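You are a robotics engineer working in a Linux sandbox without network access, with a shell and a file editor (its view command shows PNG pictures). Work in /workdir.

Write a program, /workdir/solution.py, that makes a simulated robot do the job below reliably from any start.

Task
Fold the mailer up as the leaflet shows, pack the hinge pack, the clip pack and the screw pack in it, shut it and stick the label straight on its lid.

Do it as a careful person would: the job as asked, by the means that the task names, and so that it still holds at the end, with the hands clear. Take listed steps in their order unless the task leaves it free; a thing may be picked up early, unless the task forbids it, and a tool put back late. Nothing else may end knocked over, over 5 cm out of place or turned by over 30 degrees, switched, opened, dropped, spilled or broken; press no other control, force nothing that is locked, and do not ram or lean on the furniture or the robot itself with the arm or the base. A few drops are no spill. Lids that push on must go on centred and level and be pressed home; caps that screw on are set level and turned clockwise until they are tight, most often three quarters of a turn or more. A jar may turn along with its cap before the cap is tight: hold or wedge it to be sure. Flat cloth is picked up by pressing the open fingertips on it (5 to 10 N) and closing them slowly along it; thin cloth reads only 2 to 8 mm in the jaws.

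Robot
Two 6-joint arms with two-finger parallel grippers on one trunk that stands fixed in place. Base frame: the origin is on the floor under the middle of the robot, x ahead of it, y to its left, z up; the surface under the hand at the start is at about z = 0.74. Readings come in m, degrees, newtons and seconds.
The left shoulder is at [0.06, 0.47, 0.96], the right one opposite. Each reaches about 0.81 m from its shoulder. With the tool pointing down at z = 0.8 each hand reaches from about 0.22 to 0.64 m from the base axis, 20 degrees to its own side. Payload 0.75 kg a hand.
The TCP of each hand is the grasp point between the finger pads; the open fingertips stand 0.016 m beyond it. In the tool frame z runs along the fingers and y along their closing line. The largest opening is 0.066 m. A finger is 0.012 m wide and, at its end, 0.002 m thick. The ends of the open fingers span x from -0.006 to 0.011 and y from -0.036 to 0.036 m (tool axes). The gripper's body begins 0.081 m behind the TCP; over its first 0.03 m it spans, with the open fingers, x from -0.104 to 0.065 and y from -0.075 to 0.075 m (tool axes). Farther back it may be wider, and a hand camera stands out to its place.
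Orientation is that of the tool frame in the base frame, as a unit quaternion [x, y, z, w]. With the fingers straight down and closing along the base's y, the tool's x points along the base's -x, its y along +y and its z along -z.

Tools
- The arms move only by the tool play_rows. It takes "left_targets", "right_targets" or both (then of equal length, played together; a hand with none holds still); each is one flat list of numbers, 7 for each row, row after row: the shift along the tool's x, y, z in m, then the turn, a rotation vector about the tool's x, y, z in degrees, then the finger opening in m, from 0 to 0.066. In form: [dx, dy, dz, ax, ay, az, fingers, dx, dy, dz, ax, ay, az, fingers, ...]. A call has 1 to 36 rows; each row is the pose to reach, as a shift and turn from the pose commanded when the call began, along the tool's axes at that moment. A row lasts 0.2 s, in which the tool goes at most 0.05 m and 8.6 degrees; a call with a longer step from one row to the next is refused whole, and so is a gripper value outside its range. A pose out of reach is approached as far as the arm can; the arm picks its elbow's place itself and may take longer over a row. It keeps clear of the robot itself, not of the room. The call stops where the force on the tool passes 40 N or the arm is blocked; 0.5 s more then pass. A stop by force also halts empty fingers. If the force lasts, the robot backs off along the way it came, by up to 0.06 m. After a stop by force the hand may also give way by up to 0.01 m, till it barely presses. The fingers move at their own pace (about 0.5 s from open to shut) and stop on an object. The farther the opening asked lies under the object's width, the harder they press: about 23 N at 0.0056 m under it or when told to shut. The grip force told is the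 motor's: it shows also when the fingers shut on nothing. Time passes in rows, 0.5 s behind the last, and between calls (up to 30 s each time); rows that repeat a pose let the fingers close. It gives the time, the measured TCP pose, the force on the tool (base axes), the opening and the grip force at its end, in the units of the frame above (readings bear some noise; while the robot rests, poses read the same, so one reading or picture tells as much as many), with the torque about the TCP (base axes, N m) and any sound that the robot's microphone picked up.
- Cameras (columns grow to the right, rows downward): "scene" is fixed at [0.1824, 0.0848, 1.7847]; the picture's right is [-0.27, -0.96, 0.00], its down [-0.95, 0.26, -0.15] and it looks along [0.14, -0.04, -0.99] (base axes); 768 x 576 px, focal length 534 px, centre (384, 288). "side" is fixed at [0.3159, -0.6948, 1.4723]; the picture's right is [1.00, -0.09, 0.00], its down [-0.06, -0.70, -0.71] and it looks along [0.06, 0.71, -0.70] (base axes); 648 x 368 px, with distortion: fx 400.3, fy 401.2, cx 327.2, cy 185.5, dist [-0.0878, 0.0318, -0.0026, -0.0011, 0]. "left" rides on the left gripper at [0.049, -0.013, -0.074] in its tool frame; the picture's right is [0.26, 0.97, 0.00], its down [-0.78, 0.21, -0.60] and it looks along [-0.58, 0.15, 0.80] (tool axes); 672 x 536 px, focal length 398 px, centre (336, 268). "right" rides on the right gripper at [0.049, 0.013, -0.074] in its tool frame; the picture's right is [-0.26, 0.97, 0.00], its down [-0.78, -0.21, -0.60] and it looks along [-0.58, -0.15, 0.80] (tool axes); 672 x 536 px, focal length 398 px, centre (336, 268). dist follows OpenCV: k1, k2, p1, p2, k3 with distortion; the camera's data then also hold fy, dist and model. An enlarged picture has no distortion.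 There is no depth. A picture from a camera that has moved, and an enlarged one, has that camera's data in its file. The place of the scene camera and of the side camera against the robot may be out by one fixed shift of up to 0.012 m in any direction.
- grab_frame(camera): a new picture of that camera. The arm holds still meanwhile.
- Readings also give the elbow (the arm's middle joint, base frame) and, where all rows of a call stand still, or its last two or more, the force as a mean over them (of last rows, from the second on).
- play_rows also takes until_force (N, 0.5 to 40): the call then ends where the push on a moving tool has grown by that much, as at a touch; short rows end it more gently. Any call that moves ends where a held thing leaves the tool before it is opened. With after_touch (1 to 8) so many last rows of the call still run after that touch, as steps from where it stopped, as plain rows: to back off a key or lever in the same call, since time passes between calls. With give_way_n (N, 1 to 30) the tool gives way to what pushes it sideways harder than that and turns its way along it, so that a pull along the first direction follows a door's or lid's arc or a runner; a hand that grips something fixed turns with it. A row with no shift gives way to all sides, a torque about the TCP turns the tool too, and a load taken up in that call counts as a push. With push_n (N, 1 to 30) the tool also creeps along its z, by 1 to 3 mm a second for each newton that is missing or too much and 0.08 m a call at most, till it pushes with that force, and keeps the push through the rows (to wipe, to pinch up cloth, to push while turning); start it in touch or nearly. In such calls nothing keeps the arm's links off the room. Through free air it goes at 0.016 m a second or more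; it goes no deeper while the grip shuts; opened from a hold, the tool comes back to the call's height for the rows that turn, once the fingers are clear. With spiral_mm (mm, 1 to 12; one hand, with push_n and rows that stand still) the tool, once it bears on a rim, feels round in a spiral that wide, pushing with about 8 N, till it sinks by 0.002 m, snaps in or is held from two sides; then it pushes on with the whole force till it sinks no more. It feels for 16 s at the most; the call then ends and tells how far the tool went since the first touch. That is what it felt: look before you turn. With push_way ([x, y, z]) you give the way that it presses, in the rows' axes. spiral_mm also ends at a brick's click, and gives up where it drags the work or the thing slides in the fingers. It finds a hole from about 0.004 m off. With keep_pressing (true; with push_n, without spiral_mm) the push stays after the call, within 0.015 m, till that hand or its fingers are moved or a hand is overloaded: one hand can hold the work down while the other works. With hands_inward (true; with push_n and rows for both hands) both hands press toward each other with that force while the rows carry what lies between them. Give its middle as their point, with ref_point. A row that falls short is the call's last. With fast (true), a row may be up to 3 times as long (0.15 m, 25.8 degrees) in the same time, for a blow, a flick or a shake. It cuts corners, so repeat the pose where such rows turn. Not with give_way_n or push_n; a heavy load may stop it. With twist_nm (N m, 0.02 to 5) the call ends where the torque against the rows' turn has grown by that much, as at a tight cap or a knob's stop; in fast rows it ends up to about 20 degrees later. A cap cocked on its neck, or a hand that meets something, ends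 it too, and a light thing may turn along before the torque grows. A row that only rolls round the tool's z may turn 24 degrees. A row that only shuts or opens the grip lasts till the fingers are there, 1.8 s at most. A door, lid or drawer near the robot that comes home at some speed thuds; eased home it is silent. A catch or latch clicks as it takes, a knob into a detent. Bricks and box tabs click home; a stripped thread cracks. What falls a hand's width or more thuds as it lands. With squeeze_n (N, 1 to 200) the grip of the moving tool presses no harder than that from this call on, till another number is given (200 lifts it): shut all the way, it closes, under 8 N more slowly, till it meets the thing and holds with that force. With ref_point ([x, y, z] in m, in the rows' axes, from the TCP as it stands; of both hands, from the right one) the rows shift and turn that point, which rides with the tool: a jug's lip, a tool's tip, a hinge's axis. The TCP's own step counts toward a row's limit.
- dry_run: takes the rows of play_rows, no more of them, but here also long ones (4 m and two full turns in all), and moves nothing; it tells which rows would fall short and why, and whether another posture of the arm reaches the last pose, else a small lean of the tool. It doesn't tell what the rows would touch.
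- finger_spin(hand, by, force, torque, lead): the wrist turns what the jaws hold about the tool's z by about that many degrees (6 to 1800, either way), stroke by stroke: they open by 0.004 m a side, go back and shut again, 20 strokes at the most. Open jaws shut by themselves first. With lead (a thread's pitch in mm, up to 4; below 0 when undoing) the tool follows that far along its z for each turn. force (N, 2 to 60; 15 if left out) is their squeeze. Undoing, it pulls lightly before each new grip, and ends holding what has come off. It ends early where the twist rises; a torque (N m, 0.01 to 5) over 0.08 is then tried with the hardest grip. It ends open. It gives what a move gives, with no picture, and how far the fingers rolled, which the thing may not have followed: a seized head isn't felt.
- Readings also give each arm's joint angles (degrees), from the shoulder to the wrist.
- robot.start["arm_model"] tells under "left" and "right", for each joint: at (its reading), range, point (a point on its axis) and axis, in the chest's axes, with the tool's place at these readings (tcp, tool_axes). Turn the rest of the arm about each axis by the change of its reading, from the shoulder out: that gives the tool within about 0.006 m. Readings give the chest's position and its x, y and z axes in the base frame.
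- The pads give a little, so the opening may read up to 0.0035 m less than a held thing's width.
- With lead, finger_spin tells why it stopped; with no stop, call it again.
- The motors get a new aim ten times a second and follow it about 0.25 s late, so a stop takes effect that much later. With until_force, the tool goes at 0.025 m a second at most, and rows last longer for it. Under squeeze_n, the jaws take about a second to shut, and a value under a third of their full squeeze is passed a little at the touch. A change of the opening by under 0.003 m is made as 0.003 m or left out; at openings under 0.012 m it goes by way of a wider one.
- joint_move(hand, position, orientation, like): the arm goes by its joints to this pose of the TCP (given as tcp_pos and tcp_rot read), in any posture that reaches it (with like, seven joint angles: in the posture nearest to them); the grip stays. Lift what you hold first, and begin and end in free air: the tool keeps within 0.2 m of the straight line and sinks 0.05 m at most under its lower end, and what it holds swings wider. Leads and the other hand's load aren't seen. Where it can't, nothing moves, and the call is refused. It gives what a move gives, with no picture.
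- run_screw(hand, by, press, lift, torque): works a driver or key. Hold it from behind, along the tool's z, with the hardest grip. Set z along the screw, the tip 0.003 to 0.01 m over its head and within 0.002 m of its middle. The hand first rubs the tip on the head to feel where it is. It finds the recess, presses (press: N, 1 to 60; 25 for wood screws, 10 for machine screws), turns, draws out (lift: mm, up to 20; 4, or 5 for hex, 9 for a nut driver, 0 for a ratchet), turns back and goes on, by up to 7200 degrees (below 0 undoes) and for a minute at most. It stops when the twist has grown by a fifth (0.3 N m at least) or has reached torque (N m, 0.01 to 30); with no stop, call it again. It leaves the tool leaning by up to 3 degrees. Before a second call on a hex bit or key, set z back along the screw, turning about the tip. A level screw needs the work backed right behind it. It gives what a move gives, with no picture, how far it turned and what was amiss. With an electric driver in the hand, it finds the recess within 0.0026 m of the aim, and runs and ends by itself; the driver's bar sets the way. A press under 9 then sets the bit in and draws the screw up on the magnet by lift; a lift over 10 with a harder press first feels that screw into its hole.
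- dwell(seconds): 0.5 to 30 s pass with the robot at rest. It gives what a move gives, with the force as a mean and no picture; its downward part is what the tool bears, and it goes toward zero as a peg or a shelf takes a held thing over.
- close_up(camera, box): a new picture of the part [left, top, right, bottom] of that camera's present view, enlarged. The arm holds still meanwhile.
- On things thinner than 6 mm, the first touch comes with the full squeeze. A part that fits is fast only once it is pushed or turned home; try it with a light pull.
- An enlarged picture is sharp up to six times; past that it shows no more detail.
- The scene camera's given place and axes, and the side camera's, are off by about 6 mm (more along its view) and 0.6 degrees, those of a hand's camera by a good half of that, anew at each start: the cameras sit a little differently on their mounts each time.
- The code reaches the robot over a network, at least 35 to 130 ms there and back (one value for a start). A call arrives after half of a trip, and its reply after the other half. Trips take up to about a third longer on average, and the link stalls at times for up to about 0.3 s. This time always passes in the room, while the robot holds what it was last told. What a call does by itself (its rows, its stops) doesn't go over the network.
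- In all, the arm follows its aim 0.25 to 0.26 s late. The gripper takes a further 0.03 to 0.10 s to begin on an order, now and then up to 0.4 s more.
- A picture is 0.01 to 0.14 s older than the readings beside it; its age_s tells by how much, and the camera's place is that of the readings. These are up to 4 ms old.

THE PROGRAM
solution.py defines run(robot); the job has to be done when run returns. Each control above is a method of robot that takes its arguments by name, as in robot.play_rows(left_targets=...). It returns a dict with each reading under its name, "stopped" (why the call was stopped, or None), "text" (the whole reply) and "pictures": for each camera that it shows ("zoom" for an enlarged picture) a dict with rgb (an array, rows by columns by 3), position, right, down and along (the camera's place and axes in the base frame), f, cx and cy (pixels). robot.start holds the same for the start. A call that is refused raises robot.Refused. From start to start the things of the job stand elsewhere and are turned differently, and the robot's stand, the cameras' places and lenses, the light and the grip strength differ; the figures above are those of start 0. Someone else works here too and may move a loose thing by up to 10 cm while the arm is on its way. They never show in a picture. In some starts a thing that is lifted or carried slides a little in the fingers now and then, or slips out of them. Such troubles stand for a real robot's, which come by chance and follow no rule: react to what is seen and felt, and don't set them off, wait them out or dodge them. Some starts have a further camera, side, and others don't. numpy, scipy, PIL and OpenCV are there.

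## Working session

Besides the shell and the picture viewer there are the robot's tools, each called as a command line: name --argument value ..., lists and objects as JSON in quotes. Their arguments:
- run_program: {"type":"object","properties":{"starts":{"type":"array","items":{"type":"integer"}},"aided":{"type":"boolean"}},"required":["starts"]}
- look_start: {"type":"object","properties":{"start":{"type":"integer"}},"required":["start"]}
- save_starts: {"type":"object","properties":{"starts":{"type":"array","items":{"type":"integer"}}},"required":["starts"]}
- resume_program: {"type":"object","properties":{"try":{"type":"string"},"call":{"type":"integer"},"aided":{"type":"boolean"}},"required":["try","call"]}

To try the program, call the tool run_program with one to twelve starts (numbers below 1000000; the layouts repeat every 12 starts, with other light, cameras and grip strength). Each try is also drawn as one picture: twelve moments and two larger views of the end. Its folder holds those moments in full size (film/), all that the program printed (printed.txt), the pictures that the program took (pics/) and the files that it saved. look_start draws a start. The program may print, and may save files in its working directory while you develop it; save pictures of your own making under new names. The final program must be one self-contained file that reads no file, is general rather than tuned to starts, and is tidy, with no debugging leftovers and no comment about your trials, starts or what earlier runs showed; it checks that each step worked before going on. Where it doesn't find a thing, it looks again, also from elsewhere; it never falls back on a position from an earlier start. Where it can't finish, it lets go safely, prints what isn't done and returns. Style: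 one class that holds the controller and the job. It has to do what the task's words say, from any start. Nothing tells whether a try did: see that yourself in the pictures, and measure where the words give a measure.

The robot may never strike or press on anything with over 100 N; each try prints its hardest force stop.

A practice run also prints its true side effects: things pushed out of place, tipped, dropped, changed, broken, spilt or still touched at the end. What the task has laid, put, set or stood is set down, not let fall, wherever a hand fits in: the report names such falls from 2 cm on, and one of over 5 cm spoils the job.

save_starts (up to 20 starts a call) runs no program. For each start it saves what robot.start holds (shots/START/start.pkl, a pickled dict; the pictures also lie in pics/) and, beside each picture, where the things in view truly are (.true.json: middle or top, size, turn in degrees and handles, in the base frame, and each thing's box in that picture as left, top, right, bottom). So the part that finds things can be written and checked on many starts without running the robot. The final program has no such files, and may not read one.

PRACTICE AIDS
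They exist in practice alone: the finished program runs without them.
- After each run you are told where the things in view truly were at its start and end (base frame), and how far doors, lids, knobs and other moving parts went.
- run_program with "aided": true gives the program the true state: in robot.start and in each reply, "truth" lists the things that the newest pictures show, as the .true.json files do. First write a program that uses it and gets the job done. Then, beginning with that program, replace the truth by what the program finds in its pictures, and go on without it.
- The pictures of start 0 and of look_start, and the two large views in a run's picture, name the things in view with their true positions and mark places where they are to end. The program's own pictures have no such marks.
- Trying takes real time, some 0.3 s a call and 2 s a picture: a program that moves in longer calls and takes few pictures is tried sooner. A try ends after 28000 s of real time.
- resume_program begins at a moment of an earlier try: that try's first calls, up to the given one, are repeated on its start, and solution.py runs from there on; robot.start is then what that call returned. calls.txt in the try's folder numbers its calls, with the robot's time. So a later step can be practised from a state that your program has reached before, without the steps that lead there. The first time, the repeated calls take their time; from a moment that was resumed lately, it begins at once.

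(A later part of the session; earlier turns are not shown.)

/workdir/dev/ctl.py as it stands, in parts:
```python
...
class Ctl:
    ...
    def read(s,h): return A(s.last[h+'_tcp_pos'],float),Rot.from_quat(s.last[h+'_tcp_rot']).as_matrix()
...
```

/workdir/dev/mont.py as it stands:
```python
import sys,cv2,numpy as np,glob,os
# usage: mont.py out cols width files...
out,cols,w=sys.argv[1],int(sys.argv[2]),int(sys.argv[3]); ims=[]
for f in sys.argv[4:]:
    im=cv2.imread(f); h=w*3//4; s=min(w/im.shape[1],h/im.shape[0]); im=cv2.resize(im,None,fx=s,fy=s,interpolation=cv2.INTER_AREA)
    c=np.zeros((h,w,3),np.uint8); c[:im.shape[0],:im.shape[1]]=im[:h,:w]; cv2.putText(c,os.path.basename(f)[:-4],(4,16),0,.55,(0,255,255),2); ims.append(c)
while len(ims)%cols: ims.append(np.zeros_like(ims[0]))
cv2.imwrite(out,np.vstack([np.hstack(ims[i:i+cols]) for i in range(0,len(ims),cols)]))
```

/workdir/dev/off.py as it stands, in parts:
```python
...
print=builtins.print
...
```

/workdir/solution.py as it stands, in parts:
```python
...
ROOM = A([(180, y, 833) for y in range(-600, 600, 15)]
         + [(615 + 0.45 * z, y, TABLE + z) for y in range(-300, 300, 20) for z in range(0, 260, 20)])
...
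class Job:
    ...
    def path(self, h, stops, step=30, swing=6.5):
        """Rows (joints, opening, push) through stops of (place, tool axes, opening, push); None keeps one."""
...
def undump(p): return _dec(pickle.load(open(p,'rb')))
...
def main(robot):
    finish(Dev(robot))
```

```bash
cd /workdir && cat src/dev.py; cat seg.sh sm.sh r.sh b.sh pic.sh; T=1 ./seg.sh 108_start56 '===== the right ears 0' 70
```

```text
import pickle, os, time, traceback
np.set_printoptions(precision=2, suppress=True, linewidth=200)
def print(*a):
    with open('log.txt', 'a') as f: f.write(' '.join(map(str, a)) + '\n')
def _enc(o):
    if isinstance(o,View): return {'__view__':{k:v for k,v in vars(o).items() if k!='soft'}}
    if isinstance(o,dict): return {k:_enc(v) for k,v in o.items()}
    if isinstance(o,(list,tuple)): return type(o)(_enc(v) for v in o)
    return o
def _dec(o):
    if isinstance(o,dict):
        if '__view__' in o:
            v=View.__new__(View); v.hand=None; v.cast=1; v.__dict__.update(o['__view__']); v.soft=cv2.GaussianBlur(v.rgb.astype(np.float32),(0,0),0.7)/v.cast; return v
        return {k:_dec(v) for k,v in o.items()}
    if isinstance(o,(list,tuple)): return type(o)(_dec(v) for v in o)
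    return o
def dump(o,p): pickle.dump(_enc(o),open(p,'wb'))
def undump(p): return _dec(pickle.load(open(p,'rb')))
AB={'left':'L','right':'R','front':'f','back':'b','outer':'o','inner':'i','wall':'w','top':'t','ear':'e'}
class Dev(Job):
    def __init__(s, robot, load=None):
        s.T={}; s.n=0; s.k=0; s.t0=time.time()
        if load:
            s.folds={}; s.cast=dict.fromkeys(('scene',*HANDS),1); s.room=ROOM; s.clicks=0; s.locked=set(); s.laid=set(); s.packs={}; s.bent={h:1 for h in HANDS}; s.__dict__.update(undump(load)); s.folds={**dict.fromkeys(list(PANELS)[1:],0.),**s.folds}; s.robot=robot; s.k=0; s.trace=0; s.t0=time.time()
        else:
            super().__init__(robot); s.cams=dict(robot.start['pictures'])
            for t in robot.start.get('truth') or []: s.T[t['name']]=dict(t,t=0)
    def call(s,name,**a):
        r=super().call(name,**a); s.n+=1
        for t in r.get('truth') or []: s.T[t['name']]=dict(t,t=s.now['t'])
        if r.get('stopped'): print('STOP',s.n,r['stopped'])
        for l in r.get('text','').split('\n'):
            if name not in ('grab_frame','close_up') and l.strip() and not l.startswith(('t:','left_','right_','left joints','right joints','chest','truth','stops so far','stopped in')): print('TEXT',s.n,s.now['t'],l[:200])
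        return r
    def play(s,plans,*a,**k):
        for h,p in plans.items():
            Q=A([r[0] for r in p])
            if abs(Q[:,4]).min()<18 and not k.get('fast'): print('near singular',s.n,h,Q[abs(Q[:,4]).argmin()].round())
        try: super().play(plans,*a,**k)
        finally:
            if not k.get('fast'):
                print(f"~ {s.n} t={s.now['t']:.1f} "+' | '.join(f"{h[0]} p={s.pose(h)[0].round(1)} e={s.lag(h).round(1)} F={s.push[h].round(1)} op={s.opening(h):.0f}" for h in HANDS if h in plans or norm(s.push[h])>0))
    def check(s,name):
        d={k:v for k,v in s.__dict__.items() if k!='robot'}; dump(d,f'ck_{name}.pkl'); print(f'== checkpoint {name} call {s.n} t={s.now["t"]}')
    def show(s,tag,*hs):
        for h in hs:
            p,R=s.pose(h); a,Ra=s.aim(h)
            print(f"{tag} t={s.now['t']} {h[0]} p={np.round(p,1)} err={np.round(p-a,1)} rot={np.round(rotvec(R@Ra.T),1)} op={s.opening(h):.1f}")
    def snap(s,name,cams=('scene',),at=(0,30,30),size=420):
        s.k+=1
        for c in cams:
            if c in HANDS: p=s.call('grab_frame',camera=c)['pictures'][c]
            else:
                C=View(s.cams[c]); P=s.world(at); u,v=C.pixel(P); hh,ww=C.rgb.shape[:2]
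                w=min(size*C.f/norm(P-C.place)/2,ww/2,hh/2*4/3); h=w*.75; u=np.clip(u,w,ww-w); v=np.clip(v,h,hh-h)
                p=s.call('close_up',camera=c,box=[int(u-w),int(v-h),int(u+w),int(v+h)])['pictures']['zoom']
            cv2.imwrite(f's{s.k:03d}_{name}_{c}.png'.replace(' ','_'),p['rgb'][:,:,::-1])
        s.state(name)
    def state(s,tag=''):
        o=[]
        for n,t in sorted(s.T.items()):
            if 'now' in t and t['t']>=s.now['t']-.01 and abs(t['now'])>.5: o.append(''.join(AB.get(w,w) for w in n.split()[1:])+f"={t['now']:.0f}")
        m=s.T.get('mailer')
        if m: print(f'  #{s.k}',tag,'box',np.round(s.local(A(m['centre'])*1000)),round(wrap(m['yaw']-s.yaw)),'tilt',m['tilt'],'' if m['t']>=s.now['t']-.01 else '(old)',' '.join(o))
def run(robot):
    try: main(robot)
    except Exception: print("\n".join(l[:160] for l in traceback.format_exc().split("\n") if "^^" not in l))
def lower(place,tool,g):
    y=tool[:,1]*np.sign(tool[2,1]); return A(place,float)+y*(g/2+2)
def _ang(s,tag='',*cams):
    if not s.T: return
    s.snap(str(tag),cams=[c for c in ('side','scene') if c in s.cams]+list(cams),size=440)
Dev.ang=_ang
def _angle(s,name):
    s.call('grab_frame',camera='scene'); t=s.T.get('mailer '+name)
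    return round(t['now'],1) if t and t['t']>=s.now['t']-.01 else None
Dev.angle=_angle
NAMES={'front':'front wall','back':'back wall','lid':'lid','tuck':'tuck flap'}
for m_,n_ in ((-1,'left'),(1,'right')):
    for k_,t_ in (('front ear','front ear'),('back ear','back ear'),('wing','lid wing'),('outer','outer wall'),('top','wall top'),('inner','inner wall')): NAMES[k_,m_]=n_+' '+t_
def _true(s): return {k:s.T['mailer '+n]['now'] for k,n in NAMES.items() if 'mailer '+n in s.T and s.T['mailer '+n]['t']>=s.now['t']-.01}
Dev.true=_true
def _keep(s,name,view,doubt=()):
    s.k+=1; cv2.imwrite(f's{s.k:03d}_{name}.png',view.rgb[:,:,::-1])
    dump(dict(hid=s.hidden(view),doubt=doubt,view=view,T=s.T,true=s.true(),origin=s.origin,yaw=s.yaw,folds=dict(s.folds),table=s.table),f'g{s.k:03d}_{name}.pkl')
Dev.keep=_keep
def load(robot,name='cal',run='024'):
    import glob
    F=[(abs(undump(f)['now']['t']-robot.start['t']),f) for f in glob.glob(f'/workdir/runs/{run}_start*/ck_{name}.pkl')]
    print('load',min(F)); return Dev(robot,load=min(F)[1])
def _fit(j,v,doubt=()):
    before=j.origin,j.yaw,dict(j.folds); j.lastview=None
    q=Job.fit(j,v,doubt); j.lastq=q
    if j.T:
        after=j.origin,j.yaw,j.folds; j.origin,j.yaw,j.folds=before
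        j.call("grab_frame",camera="scene"); j.keep('_'.join(map(nm,doubt))[:30] or 'look',v,doubt); j.origin,j.yaw,j.folds=after; j.state('look')
    else:
        j.k+=1; cv2.imwrite(f's{j.k:03d}_look.png',v.rgb[:,:,::-1])
        dump(dict(hid=j.hidden(v),doubt=doubt,view=v,T={},true={},origin=before[0],yaw=before[1],folds=before[2],table=j.table),f'g{j.k:03d}_look.pkl')
    T=j.true()
    print('     fit',round(q,3),j.origin[:2].round(1),round(j.yaw,1),' '.join(f"{nm(k)}={a:.0f}"+(f"({T[k]:.0f})" if k in T else '') for k,a in j.folds.items() if k in doubt or k in ('front','back') or (k[0] in ('top','inner') and ('outer',k[1]) in doubt)))
    return q
Dev.fit=_fit
def nm(k): return k if isinstance(k,str) else k[0].replace(' ear','E')+'LR'[k[1]>0]

class Enough(Exception): pass
def _attempts(j,what,tries):
    skip=getattr(j,'skip',None); first=0
    if getattr(j,'ending',0): raise Enough
    if skip: j.skip=None; first=int(skip[-1])
    if getattr(j,'until',None) and j.until in what: j.ending=1
    for a in range(first,tries):
        print('=====',what,a,j.n,j.now['t']); j.check(f'{what}{a}'.replace(' ','_')); yield a
Dev.attempts=_attempts
def _skipper(name):
    def f(j,*a,**k):
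        skip=getattr(j,'skip',None)
        if skip and not (name=='achieve' and a[0].replace(' ','_')==skip[:-1]): return
        return getattr(Job,name)(j,*a,**k)
    setattr(Dev,name,f)
for n_ in ('achieve','get_ready','view_room','make_room','locate'): _skipper(n_)
def resume(robot,until=None):
    import glob
    F=sorted((abs(float(l.split('t=')[1])-robot.start['t']),f,l.split()[2]) for f in glob.glob('/workdir/runs/*/log.txt') if f>'/workdir/runs/089' for l in open(f) if l.startswith('== checkpoint') and l.split()[2][-1].isdigit())
    T=robot.start['t']; G=[]
    for d,f,n in F:
        if d>40: break
        c=undump(os.path.dirname(f)+f'/ck_{n}.pkl'); L=open(os.path.dirname(f)+'/calls.txt').read().split('\n') if os.path.exists(os.path.dirname(f)+'/calls.txt') else []
        if any(l.startswith(f"{c['n']} {T:.1f} s") for l in L): G.append((d,os.path.dirname(f)+f'/ck_{n}.pkl',n))
    F=G
    print('resume',F[0]); j=Dev(robot,load=F[0][1]); j.skip=F[0][2]; j.until=until; j.ending=0
    return j
def finish(j):
    try: j.work(); print('ALL DONE')
    except Enough: print('ENOUGH')
    except Trouble as t:
        print('NOT DONE',j.todo,t); j.let_go()
    j.snap('end',size=400); j.check('end')
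#!/bin/bash
# [T=1] seg.sh run_start 'from pattern' nlines
cd /workdir; grep -v '^== check' runs/$1/log.txt | grep -v "^${T:+ZZ}~" | sed -n "/$2/,\$p" | head -${3:-40} | ./flt.sh | cut -c1-${W:-165}
#!/bin/bash
# summary of all starts of a run number
cd /workdir; for d in $(ls -d runs/$1_start* | sort -V); do echo "--- $d"; grep -E '^=====|^Trouble|^NOT DONE|^ALL DONE|Error|^labelled|^clicks [^2]|^slide|STOP.*(force|block)' $d/log.txt | sed -E 's/^===== (the )?(.*) 0 [0-9]+ [0-9.]+$/\2;/; s/^===== (the )?(.*) ([1-9]) ([0-9]+) [0-9.]+$/**\2 \3@\4;/' | cut -c1-150 | tr '\n' ' ' | sed -E 's/raising the lid; front wall; back wall;/walls;/; s/(left|right) ears; (left|right) side wall; (left|right) inner wall;/\1 end;/g'; echo; done
#!/bin/bash
# r.sh 'until' : build a solution that resumes at the matching checkpoint and stops after that step
cd /workdir; echo "def main(robot):
    finish(resume(robot, ${1:+\"$1\"}))" > dev/r.py; ./b.sh dev/r.py
#!/bin/bash
cd /workdir; cat src/[a-y]_*.py src/dev.py $1 > solution.py; python3 -m py_compile solution.py; date +%T
#!/bin/bash
# pic.sh run_start cols width glob... -> tmp/a.png
cd /workdir/runs/$1; c=$2; w=$3; shift 3; python3 ../../dev/mont.py ../../tmp/a.png $c $w $(for g in "$@"; do ls $g 2>/dev/null; done)
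===== the right ears 0 372 665.5
~ 374 t=677.1 r p=[ 17.4 -11.7   9.8] e=[ 2.4  0.3 -1.2] F=[0. 0. 0.] op=0
~ 375 t=678.0 r p=[ 14.7 -11.8  10.7] e=[-0.3  0.2 -0.3] F=[0. 0. 0.] op=0
~ 376 t=679.4 r p=[ 14.1 -11.3   1.7] e=[-0.9  0.7 -1.3] F=[  0.   0. -12.] op=0
~ 377 t=681.7 r p=[-46.8 -25.5   1.8] e=[-1.4 -4.9 -1.2] F=[ -3.3  -0.5 -12. ] op=0
~ 378 t=682.7 r p=[-47.2 -25.6   1.8] e=[-1.8 -5.  -1.2] F=[ -3.2  -0.1 -12. ] op=0
~ 379 t=683.7 r p=[-47.3 -25.6   1.8] e=[-1.9 -5.  -1.2] F=[ -3.1   0.3 -12. ] op=0
~ 380 t=684.8 r p=[-47.5 -25.4   1.6] e=[-2.1 -4.8 -1.4] F=[ -3.    0.6 -12. ] op=0
~ 381 t=687.3 r p=[-50.7 -24.1  36.6] e=[-5.3 -3.5  3.6] F=[0. 0. 0.] op=10
     fit 0.958 [374.6  38. ] -90.5 front=90 back=87
~ 385 t=697.2 l p=[-103.2  -14.1   11.8] e=[-0.2 -0.1  0.8] F=[0. 0. 0.] op=60
~ 386 t=698.1 l p=[-103.2  -14.4    8.3] e=[-0.2 -0.4 -2.7] F=[0. 0. 0.] op=60
~ 387 t=699.1 l p=[-103.1  -15.6   11.3] e=[-0.1 -1.6  0.3] F=[0. 0. 0.] op=60
~ 388 t=700.0 l p=[-101.8  -12.8   11.6] e=[1.2 1.2 0.6] F=[0. 0. 0.] op=60
~ 389 t=700.9 l p=[-104.2  -13.9   10.4] e=[-1.2  0.1 -0.6] F=[0. 0. 0.] op=60
~ 390 t=702.8 l p=[-104.5  -15.3    3.4] e=[-1.5 -1.3  0.4] F=[  0.   0. -20.] op=59
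~ 392 t=706.5 l p=[-104.5  -15.4    3.2] e=[-1.5 -1.4  0.2] F=[  0.   0. -20.] op=59 | r p=[119.5 -96.9  27. ] e=[ 1.3 -1.6 -1.5] F=[0. 0. 0.] op=0
~ 393 t=707.4 l p=[-104.5  -15.4    3.2] e=[-1.5 -1.4  0.2] F=[  0.   0. -20.] op=59 | r p=[117.4 -93.   28.6] e=[-0.8  2.3  0.1] F=[0. 0. 0.] op=0
~ 394 t=713.1 l p=[-104.2  -15.7    3. ] e=[-1.2 -1.7 -0. ] F=[  0.4   0.6 -20. ] op=59 | r p=[ 63.5 -32.2  28.9] e=[-1.9 -0.9  0.4] F=[-0.5 -0.8 -0. ] op=0
  more -2.0 -0.2
~ 395 t=714.1 l p=[-104.2  -15.6    3. ] e=[-1.2 -1.6  0. ] F=[  0.3   0.5 -20. ] op=59 | r p=[ 63.2 -32.6  28.7] e=[-2.2 -1.4  0.2] F=[-0.3 -0.6 -0. ] op=0
  more -2.5 -0.5
~ 396 t=715.2 l p=[-104.2  -15.6    2.9] e=[-1.2 -1.6 -0.1] F=[  0.1   0.3 -20. ] op=59 | r p=[ 63.  -32.6  28.7] e=[-2.4 -1.4  0.2] F=[-0.1 -0.4 -0. ] op=0
  more -2.6 -0.8
~ 397 t=716.2 l p=[-104.5  -15.5    3.1] e=[-1.5 -1.5  0.1] F=[ -0.    0.2 -20. ] op=60 | r p=[ 62.7 -31.4  29.4] e=[-2.8 -0.1  0.9] F=[ 0.  -0.2 -0. ] op=0
  more -1.9 -1.0
~ 398 t=717.3 l p=[-104.4  -15.5    3.1] e=[-1.4 -1.5  0.1] F=[ -0.1   0.  -20. ] op=60 | r p=[ 62.5 -30.9  28.9] e=[-2.9  0.3  0.4] F=[ 0.2 -0.  -0. ] op=0
  more -1.7 -1.2
~ 399 t=718.5 l p=[-104.4  -15.6    3.1] e=[-1.4 -1.6  0.1] F=[ -0.2  -0.1 -20. ] op=60 | r p=[ 63.2 -29.8  28.3] e=[-2.2  1.5 -0.2] F=[ 0.3  0.1 -0. ] op=0
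held t=728.1 r p=[ 63.1 -28.9  28.2] err=[-2.3  2.4 -0.3] rot=[ 0.2 -0.2  0.1] op=0.0
~ 401 t=730.9 l p=[-104.2  -15.5    3. ] e=[-1.2 -1.5  0. ] F=[  0.  -0. -20.] op=60 | r p=[106.8 -16.   30.1] e=[-1.   2.4  1.6] F=[0. 0. 0.] op=0
~ 402 t=732.4 l p=[-104.2  -15.5    3. ] e=[-1.2 -1.5  0. ] F=[  0.  -0. -20.] op=60 | r p=[159.  -22.8  75.8] e=[-1.3  5.5  2. ] F=[0. 0. 0.] op=0
~ 404 t=737.5 l p=[-104.2  -15.5    3. ] e=[-1.2 -1.5  0. ] F=[  0.  -0. -20.] op=60 | r p=[116.7  95.9  26.6] e=[-1.4 -0.6  0.1] F=[0. 0. 0.] op=0
~ 405 t=743.2 l p=[-104.   -15.6    2.8] e=[-1.  -1.6 -0.2] F=[  0.4  -0.6 -20. ] op=59 | r p=[66.3 33.  28.7] e=[ 0.9  0.4 -0.9] F=[-0.5  0.8 -0. ] op=0
held t=752.9 r p=[65.2 33.8 29.1] err=[-0.2  1.2 -0.5] rot=[ 0.   0.2 -0.2] op=0.0
~ 407 t=755.5 l p=[-103.9  -15.5    3. ] e=[-0.9 -1.5 -0. ] F=[  0.   0. -20.] op=60 | r p=[108.3  20.8  30.3] e=[0.4 1.1 0.2] F=[0. 0. 0.] op=0
~ 408 t=757.0 l p=[-103.9  -15.5    2.9] e=[-0.9 -1.5 -0.1] F=[  0.   0. -20.] op=60 | r p=[161.8  17.7  75.7] e=[-0.1  1.2  1.2] F=[0. 0. 0.] op=0
~ 409 t=760.2 l p=[-102.9  -14.9   83.6] e=[ 0.1 -0.9 -1.4] F=[0. 0. 0.] op=60
     fit 0.949 [375.4  37. ] -90.3 front=90 back=87 frontER=95 backER=89
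===== the right side wall 0 411 762.8
~ 413 t=769.7 l p=[-103.2  -14.6   11.6] e=[-0.2 -0.6  0.6] F=[0. 0. 0.] op=60
~ 414 t=770.7 l p=[-102.8  -15.7   10.5] e=[ 0.2 -1.7 -0.5] F=[0. 0. 0.] op=60
~ 415 t=771.6 l p=[-104.8  -13.1   10.9] e=[-1.8  0.9 -0.1] F=[0. 0. 0.] op=60
~ 416 t=772.4 l p=[-103.2  -11.8   10.7] e=[-0.2  2.2 -0.3] F=[0. 0. 0.] op=60
~ 417 t=773.2 l p=[-104.8  -15.5   10. ] e=[-1.8 -1.5 -1. ] F=[0. 0. 0.] op=60
~ 418 t=775.1 l p=[-103.   -14.5    3. ] e=[ 0.  -0.5  0. ] F=[  0.   0. -20.] op=60
~ 420 t=778.6 l p=[-103.   -14.7    2.9] e=[-0.  -0.7 -0.1] F=[  0.   0. -20.] op=60 | r p=[190.   -9.2  11. ] e=[ 1.  -1.2  0.4] F=[0. 0. 0.] op=66
~ 421 t=779.5 l p=[-103.   -14.7    2.9] e=[-0.  -0.7 -0.1] F=[  0.   0. -20.] op=60 | r p=[190.1  -9.3   8.9] e=[ 1.  -1.3 -1.7] F=[0. 0. 0.] op=66
~ 422 t=780.3 l p=[-103.   -14.7    2.9] e=[-0.  -0.7 -0.1] F=[  0.   0. -20.] op=60 | r p=[188.4  -7.3  11.5] e=[-0.6  0.7  0.9] F=[0. 0. 0.] op=66
~ 423 t=781.1 l p=[-103.   -14.7    2.9] e=[-0.  -0.7 -0.1] F=[  0.   0. -20.] op=60 | r p=[187.9  -6.7  11.5] e=[-1.1  1.3  0.9] F=[0. 0. 0.] op=66
~ 424 t=782.0 l p=[-103.   -14.7    2.9] e=[-0.  -0.7 -0.1] F=[  0.   0. -20.] op=60 | r p=[189.4  -8.1  10. ] e=[ 0.4 -0.1 -0.6] F=[0. 0. 0.] op=66
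~ 425 t=783.5 l p=[-103.   -14.7    2.8] e=[-0.  -0.7 -0.2] F=[  0.   0. -20.] op=60 | r p=[189.8  -8.4   3.2] e=[ 1.7 -0.4 -1.4] F=[ 0.  0. -4.] op=66
~ 426 t=784.9 l p=[-102.8  -14.9    2.7] e=[ 0.2 -0.9 -0.3] F=[  2.4  -0.  -20. ] op=59 | r p=[181.1  -7.6   3.6] e=[1.1 0.4 0.4] F=[-3.   0.  -1.5] op=66
~ 427 t=785.9 l p=[-102.8  -15.     2.6] e=[ 0.2 -1.  -0.4] F=[  2.4  -0.  -20. ] op=59 | r p=[180.9  -7.7   3.4] e=[0.9 0.3 0.2] F=[-3.  0. -5.] op=66
~ 428 t=787.0 l p=[-102.8  -15.1    2.7] e=[ 0.2 -1.1 -0.3] F=[  3.2  -0.  -20. ] op=58 | r p=[180.8  -7.7   3.4] e=[0.8 0.3 0.2] F=[-4.  0.  0.] op=66
~ 429 t=791.6 l p=[-102.9  -15.1    2.6] e=[ 0.1 -1.1 -0.4] F=[  1.9  -0.  -20. ] op=59 | r p=[163.8  -7.3  45.7] e=[1.  0.7 0.7] F=[-2.4  0.  -0.8] op=66
crank 4.0 -1.4 -0.8 [1.01 0.73 0.72]
~ 430 t=792.9 l p=[-102.9  -15.     2.7] e=[ 0.1 -1.  -0.3] F=[  0.  -0. -20.] op=60 | r p=[188.9  -7.3  45.3] e=[-0.1  0.7  0.3] F=[0. 0. 0.] op=66
Trouble with the right side wall: a hand fell short of its way
~ 432 t=806.5 l p=[-102.8  -14.7    2.8] e=[0. 0. 0.] F=[0. 0. 0.] op=60 | r p=[267.8  -6.   92.6] e=[0. 0. 0.] F=[0. 0. 0.] op=66
~ 433 t=809.0 r p=[268.8  -7.8 159.3] e=[ 1.1 -1.8  1.6] F=[0. 0. 0.] op=66
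~ 434 t=811.8 l p=[-107.9  -31.3   60.9] e=[ -4.1 -10.6 -16.6] F=[0. 0. 0.] op=66
     fit 0.978 [373.2  36.8] -89.9 front=90 back=87 outerR=9 topR=-1 innerR=-1
===== the right side wall 1 438 817.5
~ 440 t=822.7 l p=[-103.4  -13.8   11.2] e=[-0.4  0.2  0.2] F=[0. 0. 0.] op=62
~ 441 t=824.6 l p=[-103.4  -14.7    3.2] e=[-0.4 -0.7  0.2] F=[  0.   0. -20.] op=61
~ 443 t=828.1 l p=[-103.5  -14.8    3.1] e=[-0.5 -0.8  0.1] F=[  0.   0. -20.] op=61 | r p=[188.7  -9.5  10.1] e=[-0.3 -1.5 -0.5] F=[0. 0. 0.] op=66
~ 444 t=828.9 l p=[-103.5  -14.8    3.1] e=[-0.5 -0.8  0.1] F=[  0.   0. -20.] op=61 | r p=[189.6  -7.   10.6] e=[ 0.6  1.  -0. ] F=[0. 0. 0.] op=66
~ 445 t=830.4 l p=[-103.5  -14.8    3.1] e=[-0.5 -0.8  0.1] F=[  0.   0. -20.] op=61 | r p=[189.7  -6.9   3.5] e=[ 1.7  1.1 -1.1] F=[ 0.  0. -4.] op=66
~ 446 t=832.0 l p=[-103.2  -15.1    2.6] e=[-0.2 -1.1 -0.4] F=[  2.4  -0.  -20. ] op=60 | r p=[179.4  -7.8   3.6] e=[-0.6  0.2  0.1] F=[-3.   0.  -1.5] op=66
```

```bash
cd /workdir && ls runs/108_start56 | head -80; ls runs/108_start56/pics | wc -l; grep -n -E 'aside|room' runs/108_start56/log.txt | head; python3 - <<'E'
import sys; sys.path.insert(0,'dev')
exec(open('solution.py').read().split('def main(robot)')[0])
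import builtins
c=undump('runs/108_start56/ck_the_right_side_wall0.pkl')
r=c['room'][len(ROOM):]
f=r[:162]
builtins.print(f.min(0),f.max(0),f.mean(0))
c=undump('runs/108_start56/ck_raising_the_lid0.pkl')
builtins.print(c['origin'],c['yaw'],c['scene_fix'])
E
cat dev/off.py
```

```text
calls.txt
ck_end.pkl
ck_raising_the_lid0.pkl
ck_the_back_wall0.pkl
ck_the_front_wall0.pkl
ck_the_left_ears0.pkl
ck_the_left_inner_wall0.pkl
ck_the_left_side_wall0.pkl
ck_the_right_ears0.pkl
ck_the_right_side_wall0.pkl
ck_the_right_side_wall1.pkl
ck_the_right_side_wall2.pkl
ck_the_right_side_wall3.pkl
film
film.png
g001_look.pkl
g002_look.pkl
g003_look.pkl
g004_look.pkl
g005_look.pkl
g006_look.pkl
g007_look.pkl
g008_look.pkl
g009_look.pkl
g010_look.pkl
g011_look.pkl
g012_look.pkl
g013_look.pkl
g014_look.pkl
g015_look.pkl
g016_look.pkl
log.txt
pics
printed.txt
s001_look.png
s002_look.png
s003_look.png
s004_look.png
s005_look.png
s006_look.png
s007_look.png
s008_look.png
s009_look.png
s010_look.png
s011_look.png
s012_look.png
s013_look.png
s014_look.png
s015_look.png
s016_look.png
s017_end_scene.png
solution.py
152
251:aside [380.  40.]
[ 399.01 -662.35  779.55] [ 529.01 -532.35  814.55] [ 464.01 -597.35  797.05]
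[339.97 -13.17 739.55] -90.90511105592662 [20.74  1.22 -4.82  0.44  0.39 -0.51]
# offline helper: exec the sources
import glob,sys,os,builtins
src=''.join(open(f).read() for f in sorted(glob.glob('/workdir/src/[a-y]_*.py')))+open('/workdir/src/dev.py').read()
exec(compile(src,'solution','exec'),globals())
print=builtins.print
class NoRobot:
    def __init__(s,n): s.start=pickle.load(open(f'/workdir/shots/{n%12}/start.pkl','rb'))
```

```bash
cd /workdir && cat src/c_cal.py; cat src/f_pack.py
```

```text
    # ------------------------------------------------------------------ cameras and calibration
    def scene_view(self, middle=None, width=None):
        """A picture of the scene camera; with a middle (base frame), enlarged to that width there."""
        if middle is None:
            view = View(self.call("grab_frame", camera="scene")["pictures"]["scene"], self.cast["scene"])
        else:
            size = A(self.scene.rgb.shape[1::-1])
            half = size / 2 * min(1, width * self.scene.f / norm(middle - self.scene.place) / size[0])
            at = np.clip(self.scene.pixel(middle), half, size - half)
            box = [int(v) for v in (*(at - half), *(at + half))]
            view = View(self.call("close_up", camera="scene", box=box)["pictures"]["zoom"], self.cast["scene"])
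        view.told = view.place, view.axes
        view.place, view.axes = view.place + self.scene_fix[:3], rotation(self.scene_fix[3:]) @ view.axes
        return view

    def hand_view(self, h):
        view = View(self.call("grab_frame", camera=h)["pictures"][h], self.cast[h])
        place, tool = self.reading(h)
        view.hand, view.joints = h, self.joints(h)
        view.seat = (view.place - place) @ tool, tool.T @ view.axes
        return self.seat(view)

    def seat(self, view, own=False):
        """Puts a hand camera where it truly is, in the base frame or in that of its own fingertips."""
        place, tool = (np.zeros(3), np.eye(3)) if own else self.true_pose(view.hand, view.joints)
        mount = self.mount[view.hand]
        view.place, view.axes = place + tool @ (view.seat[0] + mount[:3]), tool @ rotation(mount[3:]) @ view.seat[1]
        return view

    def looks(self, h, *vantages):
        """Views in which to seek a thing: the scene camera's, then also a hand's, with that hand over each vantage."""
        yield self.scene_view()
        for vantage in vantages:
            self.fly(**{h: (self.local([*vantage, self.table + 220]), pointing(-self.yaw, 85), 66)})
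            yield self.scene_view()
            yield self.hand_view(h)

    def plan_view(self, view, height, pitch=3.0):
        """The picture as a map of a level plane; gives it with the base coordinates of its pixels."""
        grid = np.stack([*np.meshgrid(np.arange(100, 800, pitch), np.arange(-600, 650, pitch), indexing="ij")], -1)
        at = view.pixel(np.dstack([grid, np.full(grid.shape[:2], height)])).astype(np.float32) - 0.5
        return cv2.remap(view.soft, at[..., 0], at[..., 1], cv2.INTER_LINEAR), grid

    def colour_cast(self, view):
        """The tint that light and camera give to the grey table, which is the least warm thing about the work place."""
        colours, grid = self.plan_view(view, self.table, 6.0)
        colours = colours[(abs(grid - [430, 0]) < [170, 520]).all(-1) & (colours.min(2) > 30)]
        tints = colours / colours.mean(1, keepdims=True)
        coolest = tints[np.argsort(tints[:, 0] - tints[:, 2])[:len(tints) // 2]]
        return np.median(coolest, 0) if len(coolest) else 1

    @staticmethod
    def cardness(rgb):
        """From 0 to 1: how much a colour looks like brown card."""
        r, g, b = np.moveaxis(rgb, -1, 0)
        warmth, hue = (r - b) / (r + b + 10), (g - b) / (np.maximum(r - b, 0) + 3)
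        return np.clip((warmth - 0.08) / 0.08, 0, 1) * (warmth < 0.62) * (hue > 0.25) * (hue < 1.0)

    def seek_blank(self, view):
        """Seeks the flat blank anywhere on the table; gives its frame as (x, y, yaw), or None."""
        colours, grid = self.plan_view(view, self.table + 3, 4.0)
        card = cv2.copyMakeBorder(self.cardness(colours).astype(np.float32) - 0.5, *[72] * 4, cv2.BORDER_CONSTANT, value=-0.5)
        best = (-1,)
        for yaw in range(0, 360, 3):
            shape = np.zeros((145, 145), np.uint8)
            corners = (OUTLINE @ turn("z", yaw)[:2, :2].T / 4 + 72)[:, ::-1]
            cv2.fillPoly(shape, [np.round(corners * 16).astype(np.int32)], 1, shift=4)
            pattern = 2.0 * shape - cv2.dilate(shape, np.ones((9, 9), np.uint8))
            _, score, _, (j, i) = cv2.minMaxLoc(cv2.matchTemplate(card, pattern.astype(np.float32), cv2.TM_CCORR))
            best = max(best, (2 * score / abs(pattern).sum(), *grid[i, j], yaw))
        print('blank', np.round(best, 2))
        return A(best[1:]) if best[0] > 0.55 else None

    def blank_marks(self, view, frame, table, reach, hidden=None):
        """Edge points of the flat blank as a picture shows them: which, at what pixel, normal and weight."""
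        axes = turn("z", frame[2])
        points, outward = EDGE @ axes.T + [frame[0], frame[1], table], EDGE_OUT @ axes.T
        brown = view.soft[..., 0] - view.soft[..., 2]
        at, normal, fall = view.edges(brown, points, np.cross([0, 0, 1], outward), outward, reach, hidden)
        good = (fall > 0.25 * np.percentile(brown, 85)) & ((points - view.place) @ view.axes[:, 2] > 20)
        good &= ~EDGE_SLOT | (reach <= 8)
        facing = ((view.place - points) * outward).sum(1) / norm(view.place - points) > 0.15
        return good, at[good], normal[good], np.where(facing, 0.3, 1.0)[good]

    @staticmethod
    def blank_misfit(view, frame, table, marks):
        good, at, normal, weight = marks
        points = EDGE[good] @ turn("z", frame[2]).T + [frame[0], frame[1], table]
        return weight * ((view.pixel(points) - at) * normal).sum(1)

    def find_blank(self):
        """Sets the mailer's frame from the scene camera's view of the flat blank; gives that view."""
        self.park(*HANDS)
        frames = map(self.seek_blank, self.looks("left", (400, 570), (260, 200), (260, 0)))
        frame = next((frame for frame in frames if frame is not None), None)
        if frame is None:
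            raise Trouble("the blank is not to be seen")
        self.park(*HANDS)
        view = self.scene_view(A([*frame[:2], self.table]) + turn("z", frame[2]) @ [0, 50, 0], 660)
        for reach in (16, 8, 4, 3):
            marks = self.blank_marks(view, frame, self.table, reach)
            frame = least_squares(lambda x: self.blank_misfit(view, x, self.table, marks), frame,
                                  loss="cauchy", f_scale=reach / 6).x
        self.origin, self.yaw = A([*frame[:2], self.table]), wrap(frame[2])
        return view

    @staticmethod
    def finger_points(opening, back):
        """Corners of both fingers so far behind their ends: [finger, inner or outer, -x or +x side]."""
        half, thick, slope_in, slope_out, slope_low, slope_high = FINGER
        back = A(back, float)[:, None, None, None]
        x = A([-half, half]) + back * A([-slope_low, slope_high])
        y = A([-1, 1])[:, None, None] * (opening / 2 + A([[0], [thick]]) + back * A([[slope_in], [slope_out]]))
        return np.stack(np.broadcast_arrays(x, y, -back), -1)

    def finger_edges(self, opening):
        """Points, directions and outward ways of the fingers' outline as their own camera sees it."""
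        c = self.finger_points(opening, np.r_[0, np.linspace(3, 28, 12)])
        points, along, outward = [], [], []
        for k in (0, 1):
            for line, out in ((c[1:, k, 1, 1], c[1:, k, 1, 1] - c[1:, k, 0, 0]),
                              (c[1:, k, 0, 0], c[1:, k, 0, 0] - c[1:, k, 1, 1]),
                              (np.linspace(*c[0, k, 0], 12)[2:-2], A([[0, 1 - 2 * k, 1.0]] * 8))):
                points += [line]
                along += [np.gradient(line, axis=0)]
                outward += [0.1 * out]
        return map(np.vstack, (points, along, outward))

    def finger_mask(self, view, margin):
        """The part of a hand camera's picture that its open fingers hide."""
        mask = np.zeros(view.rgb.shape[:2], np.uint8)
        self.seat(view, own=True)
        corners = self.finger_points(66, [0, 55])
        for k in (0, 1):
            hull = cv2.convexHull(view.pixel(corners[:, k].reshape(-1, 3)).clip(-9999, 9999).astype(np.int32))
            cv2.fillConvexPoly(mask, hull, 1)
        self.seat(view)
        return cv2.dilate(mask, np.ones((2 * margin + 1,) * 2, np.uint8))

    def finger_marks(self, views, reach):
        view = self.seat(views[0], own=True)
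        dark = -np.mean([v.soft[..., 0] for v in views], 0)
        at, normal, fall = view.edges(dark, *self.finger_edges(66), reach)
        return at, normal * (fall > 8)[:, None]

    def finger_misfit(self, view, marks):
        points = next(self.finger_edges(66))
        return ((self.seat(view, own=True).pixel(points) - marks[0]) * marks[1]).sum(1)

    def survey(self):
        """Pictures of the blank by both hand cameras."""
        views = []
        for h in HANDS:
            for pose in SURVEY:
                place, tool = posed(h, pose[3:], *pose[:3])
                self.fly(**{h: (self.local([*HOME, TABLE] + turn("z", -90) @ place), turn("z", -90 - self.yaw) @ tool, 66)})
                self.call("dwell", seconds=0.5)
                views.append(self.hand_view(h))
            self.park(h)
        return views

    def fit_mount(self, views):
        """Fits a hand camera's place to the outline of its fingers; gives their edge marks."""
        h = views[0].hand

        def misfit(mount):
            self.mount[h] = mount
            return np.r_[self.finger_misfit(views[0], marks), mount / ARM_SPREAD[15:]]

        for reach in (30, 15, 6, 3):
            marks = self.finger_marks(views, reach)
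            self.mount[h] = least_squares(misfit, self.mount[h], loss="cauchy", f_scale=max(1, reach / 6)).x
        return self.finger_marks(views, 3)

    def calibrate(self, views):
        """Fits the errors of the arms, the camera mounts and the blank's frame to the hand cameras' pictures."""
        own = {h: [v for v in views if v.hand == h] for h in HANDS}
        fingers = {h: self.fit_mount(own[h]) for h in HANDS}
        hidden = {h: self.finger_mask(own[h][0], 7) for h in HANDS}
        spread = np.r_[12, 12, 1, 1.5, ARM_SPREAD, ARM_SPREAD]
        prior = np.r_[self.origin[:2], self.yaw, TABLE, np.zeros(42)]
        x = np.concatenate([prior[:4]] + [part[h] for h in HANDS for part in (self.zero, self.shift, self.wrist, self.mount)])

        def adopt(x):
            for h, errors in zip(HANDS, x[4:].reshape(2, -1)):
                self.zero[h], self.shift[h], self.wrist[h], self.mount[h] = np.split(errors, [6, 9, 15])

        def misfits(x):
            adopt(x)
            return ([3 * self.finger_misfit(own[h][0], fingers[h]) for h in HANDS]
                    + [self.blank_misfit(self.seat(v), x[:3], x[3], m) for v, m in zip(views, marks)])

        for reach in (60, 40, 24, 14, 8, 5, 4):
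            adopt(x)
            marks = [self.blank_marks(self.seat(v), x[:3], x[3], reach, hidden[v.hand]) for v in views]
            scale, leeway = max(reach / 5, 1), spread * (1 if reach < 20 else np.r_[[1] * 4, [*[1] * 6, *[0.2] * 9, *[1] * 6] * 2])
            for _ in range(4):
                error = np.concatenate(misfits(x))
                slope = A([(np.concatenate(misfits(x + 0.01 * e)) - error) / 0.01 for e in np.eye(len(x))]).T
                weight = 1 / (1 + (error / scale) ** 2) / (4 * scale) ** 2
                x = x - np.linalg.solve(slope.T * weight @ slope + np.diag(leeway ** -2.0),
                                        slope.T @ (weight * error) + (x - prior) / leeway ** 2)
        self.fit_error = [abs(e) for e in misfits(x)[2:]]
        self.table, self.origin, self.yaw = x[3], x[[0, 1, 3]], wrap(x[2])
        return all(sum((e < 2).sum() for e, v in zip(self.fit_error, views) if v.hand == h) > 400 for h in HANDS)

    def fix_scene(self, view):
        """Shifts and turns the scene camera so that it sees the blank where the hands do."""
        frame, (place, axes), x = [*self.origin[:2], self.yaw], view.told, self.scene_fix

        def misfit(x):
            view.place, view.axes = place + x[:3], rotation(x[3:]) @ axes
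            return np.r_[self.blank_misfit(view, frame, self.table, marks), 4 * x / [8, 8, 9, 0.5, 0.5, 0.5]]

        for reach in (45, 20, 8, 4, 3):
            marks = self.blank_marks(view, frame, self.table, reach)
            x = least_squares(misfit, x, loss="soft_l1", f_scale=max(1, reach / 6)).x
            misfit(x)
        self.scene_fix = x


    # ------------------------------------------------------------------ the packs
    def find_pack(self, view, name):
        """Where a view shows a pack: its foot in the base frame, its yaw and its size as it lies; or None."""
        channel, least, (length, width, height), _ = PACKS[name]
        own = view.soft[..., channel]
        mask = (own - np.delete(view.soft, channel, 2).max(2)) / (own + 20) > least
        mask = cv2.morphologyEx(mask.astype(np.uint8), cv2.MORPH_CLOSE, np.ones((7, 7), np.uint8))
        ways, found = A([turn("z", angle)[:2, 0] for angle in range(0, 360, 10)]).T, []
        for blob in cv2.findContours(mask, cv2.RETR_EXTERNAL, cv2.CHAIN_APPROX_SIMPLE)[0]:
            pixels = cv2.convexHull(blob)[:, 0] + 0.5
            outline = view.point(pixels, self.table + height)
            middle, area = outline.mean(0), cv2.contourArea(outline[:, :2].astype(np.float32))
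            ahead = (middle - view.place) @ view.axes[:, 2] > 0
            if not (ahead and 0.25 < area / (length * width) < 3 and 170 < middle[0] < 760 and abs(middle[1]) < 640):
                continue
            scale = norm(middle - view.place) / view.f
            for size, yaw in product(A([(length, width, height), (length, height, width)]), (0, 60, 120)):
                def misfit(x):
                    corners = (CUBE * size) @ turn("z", x[2]).T + [x[0], x[1], self.table]
                    return scale * ((view.pixel(corners) @ ways).max(0) - (pixels @ ways).max(0) - 0.5)
                fit = least_squares(misfit, [*middle[:2], yaw], loss="cauchy", f_scale=1.5, max_nfev=30)
                found.append((fit.cost + 25 * (size[2] > height), A([*fit.x[:2], self.table]), fit.x[2], size))
        self.cost = min(found, key=lambda f: f[0])[0] if found else None
        return min(found, key=lambda f: f[0])[1:] if found else None

    def locate(self, name):
        """Notes where a pack lies, by the scene camera or else by the left hand's from several places."""
        for view in self.looks("left", (400, 570), (430, 150), (300, 300), (430, 400), (280, 500), (330, 0)):
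            seen = self.find_pack(view, name)
            if seen and not view.hand:
                seen = self.find_pack(self.scene_view(seen[0], 300), name)
            if seen:
                self.packs[name] = seen
                print('locate', name, seen, self.cost)
                return
        raise Trouble(f"the {name} is not to be seen")

    def still_there(self, h, name, place, tool):
        """Brings a hand over a place on a pack and measures the pack from there; tells whether it lay as expected."""
        foot, yaw, _ = self.packs[name]
        self.fly(**{h: (place + 62 * UP + 12 * tool[:, 0], tool, 66)})
        self.call("dwell", seconds=0.5)
        seen = self.find_pack(self.hand_view(h), name)
        if seen is None:
            raise Trouble(f"the {name} is not where it was")
        self.packs[name] = seen
        print('seen', name, seen, self.cost, seen[0] - foot)
        return norm(seen[0] - foot) < 14 and abs(wrap(seen[1] - yaw, 180)) < 20

    def pack_top(self, name):
        """Points on a pack's top, in the base frame."""
        foot, yaw, size = self.packs[name]
        return foot + (PACK_TOP * size) @ turn("z", yaw).T

    def in_mailer(self, name):
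        return (abs(self.local(self.packs[name][0])[:2]) < [90, 54]).all()

    def stowed(self, name):
        """Whether a pack lies at its place in the mailer and leaves room for wings and tuck flap."""
        top = self.local(self.pack_top(name))[:, :2]
        return (abs(top - [0, 10]) < [82, 46]).all() and norm(top.mean(0) - PACKS[name][3]) < 16

    def plan_slide(self, h, name):
        """Track and tool axes for a fingertip that slides a pack: in the mailer to its place, else to a free spot."""
        foot, _, size = self.packs[name]
        start, points = self.local(foot) + size * UP, self.obstacles(h, name)
        if self.in_mailer(name):
            tracks = [np.linspace(start, [*PACKS[name][3], start[2]], 3) + 3 * UP]
        else:
            tracks = [np.linspace(start, self.local([x, y, self.table + size[2]]), 5)
                      for x in range(320, 561, 20) for y in range(290, 471, 20)]
        track = min(tracks, key=lambda track: norm(track[-1] - start) + 4 * sum(
            max(0, 65 - norm(points - place).min()) for place in track[1:]))
        tools = [pointing(azimuth - self.yaw, pitch, 180) for pitch in (78, 62) for azimuth in (-35, 0, -70, 35, -105)]
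        return track, max(tools, key=lambda tool: min(
            min(20, clearance(points, place, tool)) - 30 * (not self.easy(h, place, tool)) for place in track))

    def slide_pack(self, h, name):
        track, tool = self.plan_slide(h, name)
        if not self.in_mailer(name) and not self.still_there(h, name, track[0] - 10 * UP, tool):
            raise Trouble(f"the {name} has been moved")
        print('slide', name, self.world(track[0]), self.world(track[-1]))
        self.drag({h: self.plan_slide(h, name)}, 6)

    def make_room(self):
        """Slides packs aside that lie where the mailer's left end is to be folded."""
        self.todo = "making room"
        for name in PACKS:
            self.locate(name)
        for name in PACKS:
            for _ in range(5):
                if not (abs(self.pack_top(name)[:, :2] - [430, 0]) < [140, 234]).all(1).any():
                    break
                self.venture(lambda: self.slide_pack("left", name))
                self.park("left")
                self.locate(name)

    def grasp_for(self, h, name):
        """Fingertip place and tool axes with which a hand can take a pack by its long sides, or None."""
        foot, yaw, size = self.packs[name]
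        place, points = self.local(foot) + (size[2] - 11 + 3 * self.in_mailer(name)) * UP, self.obstacles(h, name)

        def ease(tool):
            joints = [self.solve(h, place + way, tool) for way in (0, 62 * UP + 12 * tool[:, 0])]
            if any(q is None for q in joints):
                return -1
            return min(12, clearance(points, place, tool, size[1] + 20), *(min(q[2] - 20, q[4] - 10, 175 - abs(q[5])) for q in joints))

        tool = max((pointing(yaw - self.yaw + flip, pitch, 180) for pitch in (72, 81, 62) for flip in (0, 180)), key=ease)
        return (place, tool) if ease(tool) > 3 else None

    def holding(self, h, name):
        if abs(self.opening(h) + 1.5 - self.packs[name][2][1]) > 5:
            raise Trouble(f"the {name} is not in the fingers")

    def close_in(self, h, name):
        """Brings a hand over a pack and checks its place from there; gives the grasp, or None if there is none."""
        for _ in range(4):
            grasp = self.grasp_for(h, name)
            if grasp is None or self.still_there(h, name, *grasp):
                return self.grasp_for(h, name)
        raise Trouble(f"the {name} keeps moving")

    def take_pack(self, h, name, place, tool):
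        """Grips a pack gently and lifts it clear."""
        self.fly(**{h: (place + 26 * UP, tool, self.packs[name][2][1] + 20)})
        self.settle(h, within=1.5)
        self.go(h, (place,), step=10)
        if self.lag(h)[2] > 4:
            raise Trouble(f"a finger came down on the {name}")
        self.go(h, (None, None, 0), (None,), (None,), squeeze_n=12)
        self.holding(h, name)
        self.go(h, (place + (34 + 42 * self.in_mailer(name)) * UP,), step=12)
        self.holding(h, name)

    def carry_pack(self, h, name):
        """Carries a pack to beside the mailer, where the hand has room to turn."""
        joints = [self.goal[h]] + [row[0] for row in self.route(h, A([270 * SIDE[h], -45, 55]), pointing(90, 88, 180), 0, name)]
        self.play({h: [(a + (b - a) * k / 3, 0, 0 * UP) for a, b in zip(joints, joints[1:]) for k in (1, 2, 3)]})
        self.holding(h, name)

    def put_pack(self, h, name):
        """Sets a pack down at its place in the mailer, the hand leaning off the side wall."""
        (x, y), size = PACKS[name][3], self.packs[name][2]
        place, tool = A([x, y, size[2] - 8 + abs(x) / 12]), turn("y", -x / 4) @ pointing(90, 72, 180)
        above = place + 68 * UP + [0, -16, 0]
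        self.go(h, ([180 * SIDE[h], -40, above[2] + 6], pointing(90, 82, 180)), step=20)
        self.holding(h, name)
        self.check_place()
        self.go(h, (above, tool), step=20)
        self.holding(h, name)
        self.go(h, (place + 24 * UP,), step=15)
        self.settle(h, within=1.2)
        self.go(h, (place,), (None, None, None, -3 * UP), step=6)
        self.holding(h, name)
        self.go(h, (None, None, size[1] + 6, 0 * UP), (None,))
        self.go(h, (place - 25 * tool[:, 2],), (above + 15 * UP,), step=12)

    def set_down(self, h):
        """Lowers what a hand may hold till it bears on something."""
        while self.grip[h] == 0 and self.opening(h) > 10 and self.aim(h)[0][2] > 9 and self.lag(h)[2] < 5:
            self.go(h, (self.aim(h)[0] - 6 * UP,))

    def stow(self, h, name):
        """Puts a pack into the mailer, or slides it if the fingers have no room round it."""
        self.laid.discard(name)
        grasp = self.close_in(h, name)
        if grasp is None:
            self.slide_pack(h, name)
        else:
            try:
                self.take_pack(h, name, *grasp)
                self.carry_pack(h, name)
                self.put_pack(h, name)
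            except Trouble:
                self.set_down(h)
                raise
        self.laid.add(name)
```

```bash
cd /workdir && grep -n -E 'grab_frame|close_up' runs/108_start56/calls.txt | sed -n '30,60p' | cut -c1-140; ls runs/108_start56/pics | grep png | tr '\n' ' '; grep '=====' runs/108_start56/log.txt | head -3
```

```text
104:104 129.8 s grab_frame
107:107 133.2 s grab_frame
110:110 136.7 s grab_frame
114:114 142.9 s grab_frame
117:117 145.6 s grab_frame
120:120 148.8 s grab_frame
123:123 152.3 s grab_frame
126:126 156.1 s grab_frame
129:129 159.1 s grab_frame
132:132 162.4 s grab_frame
135:135 165.8 s grab_frame
137:137 168.6 s grab_frame
138:138 169.1 s close_up
139:139 175.3 s grab_frame
140:140 176.9 s grab_frame
141:141 177.1 s close_up
142:142 177.4 s grab_frame
143:143 177.6 s close_up
144:144 177.9 s grab_frame
145:145 178.2 s close_up
148:148 181.7 s grab_frame
159:159 199.3 s grab_frame
160:160 199.6 s close_up
193:193 270.4 s close_up
207:207 289.9 s close_up
236:236 347.0 s close_up
263:263 417.8 s close_up
295:295 510.8 s close_up
330:330 583.8 s close_up
366:366 665.7 s close_up
367:367 666.7 s grab_frame
000_left.png 000_right.png 000_scene.png 000_side.png 004_scene.png 005_zoom.png 008_left.png 012_left.png 015_left.png 019_left.png 022_left.png 026_left.png 029_left.png 033_left.png 038_right.png 041_right.png 045_right.png 048_right.png 052_right.png 055_right.png 059_right.png 062_right.png 065_scene.png 066_zoom.png 084_scene.png 085_zoom.png 101_scene.png 102_zoom.png 105_left.png 109_left.png 112_left.png 116_left.png 119_left.png 123_left.png 126_left.png 130_left.png 135_right.png 138_right.png 141_right.png 145_right.png 148_right.png 151_right.png 155_right.png 158_right.png 161_scene.png 162_zoom.png 163_scene.png 164_scene.png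 165_zoom.png 166_scene.png 167_zoom.png 168_scene.png 169_zoom.png 172_left.png 185_scene.png 186_zoom.png 224_zoom.png 239_zoom.png 271_zoom.png 301_zoom.png 337_zoom.png 374_zoom.png 413_zoom.png 414_scene.png 415_zoom.png 416_scene.png 417_zoom.png 418_scene.png 419_zoom.png 430_zoom.png 460_zoom.png 488_zoom.png 508_zoom.png 530_zoom.png 557_zoom.png 558_zoom.png ===== raising the lid 0 160 199.1
===== the front wall 0 193 270.3
===== the back wall 0 236 346.9
```

```bash
cd /workdir && ./pic.sh 108_start56 2 768 pics/000_scene.png pics/163_scene.png pics/414_scene.png s017_end_scene.png
```

```text
(no output)
```

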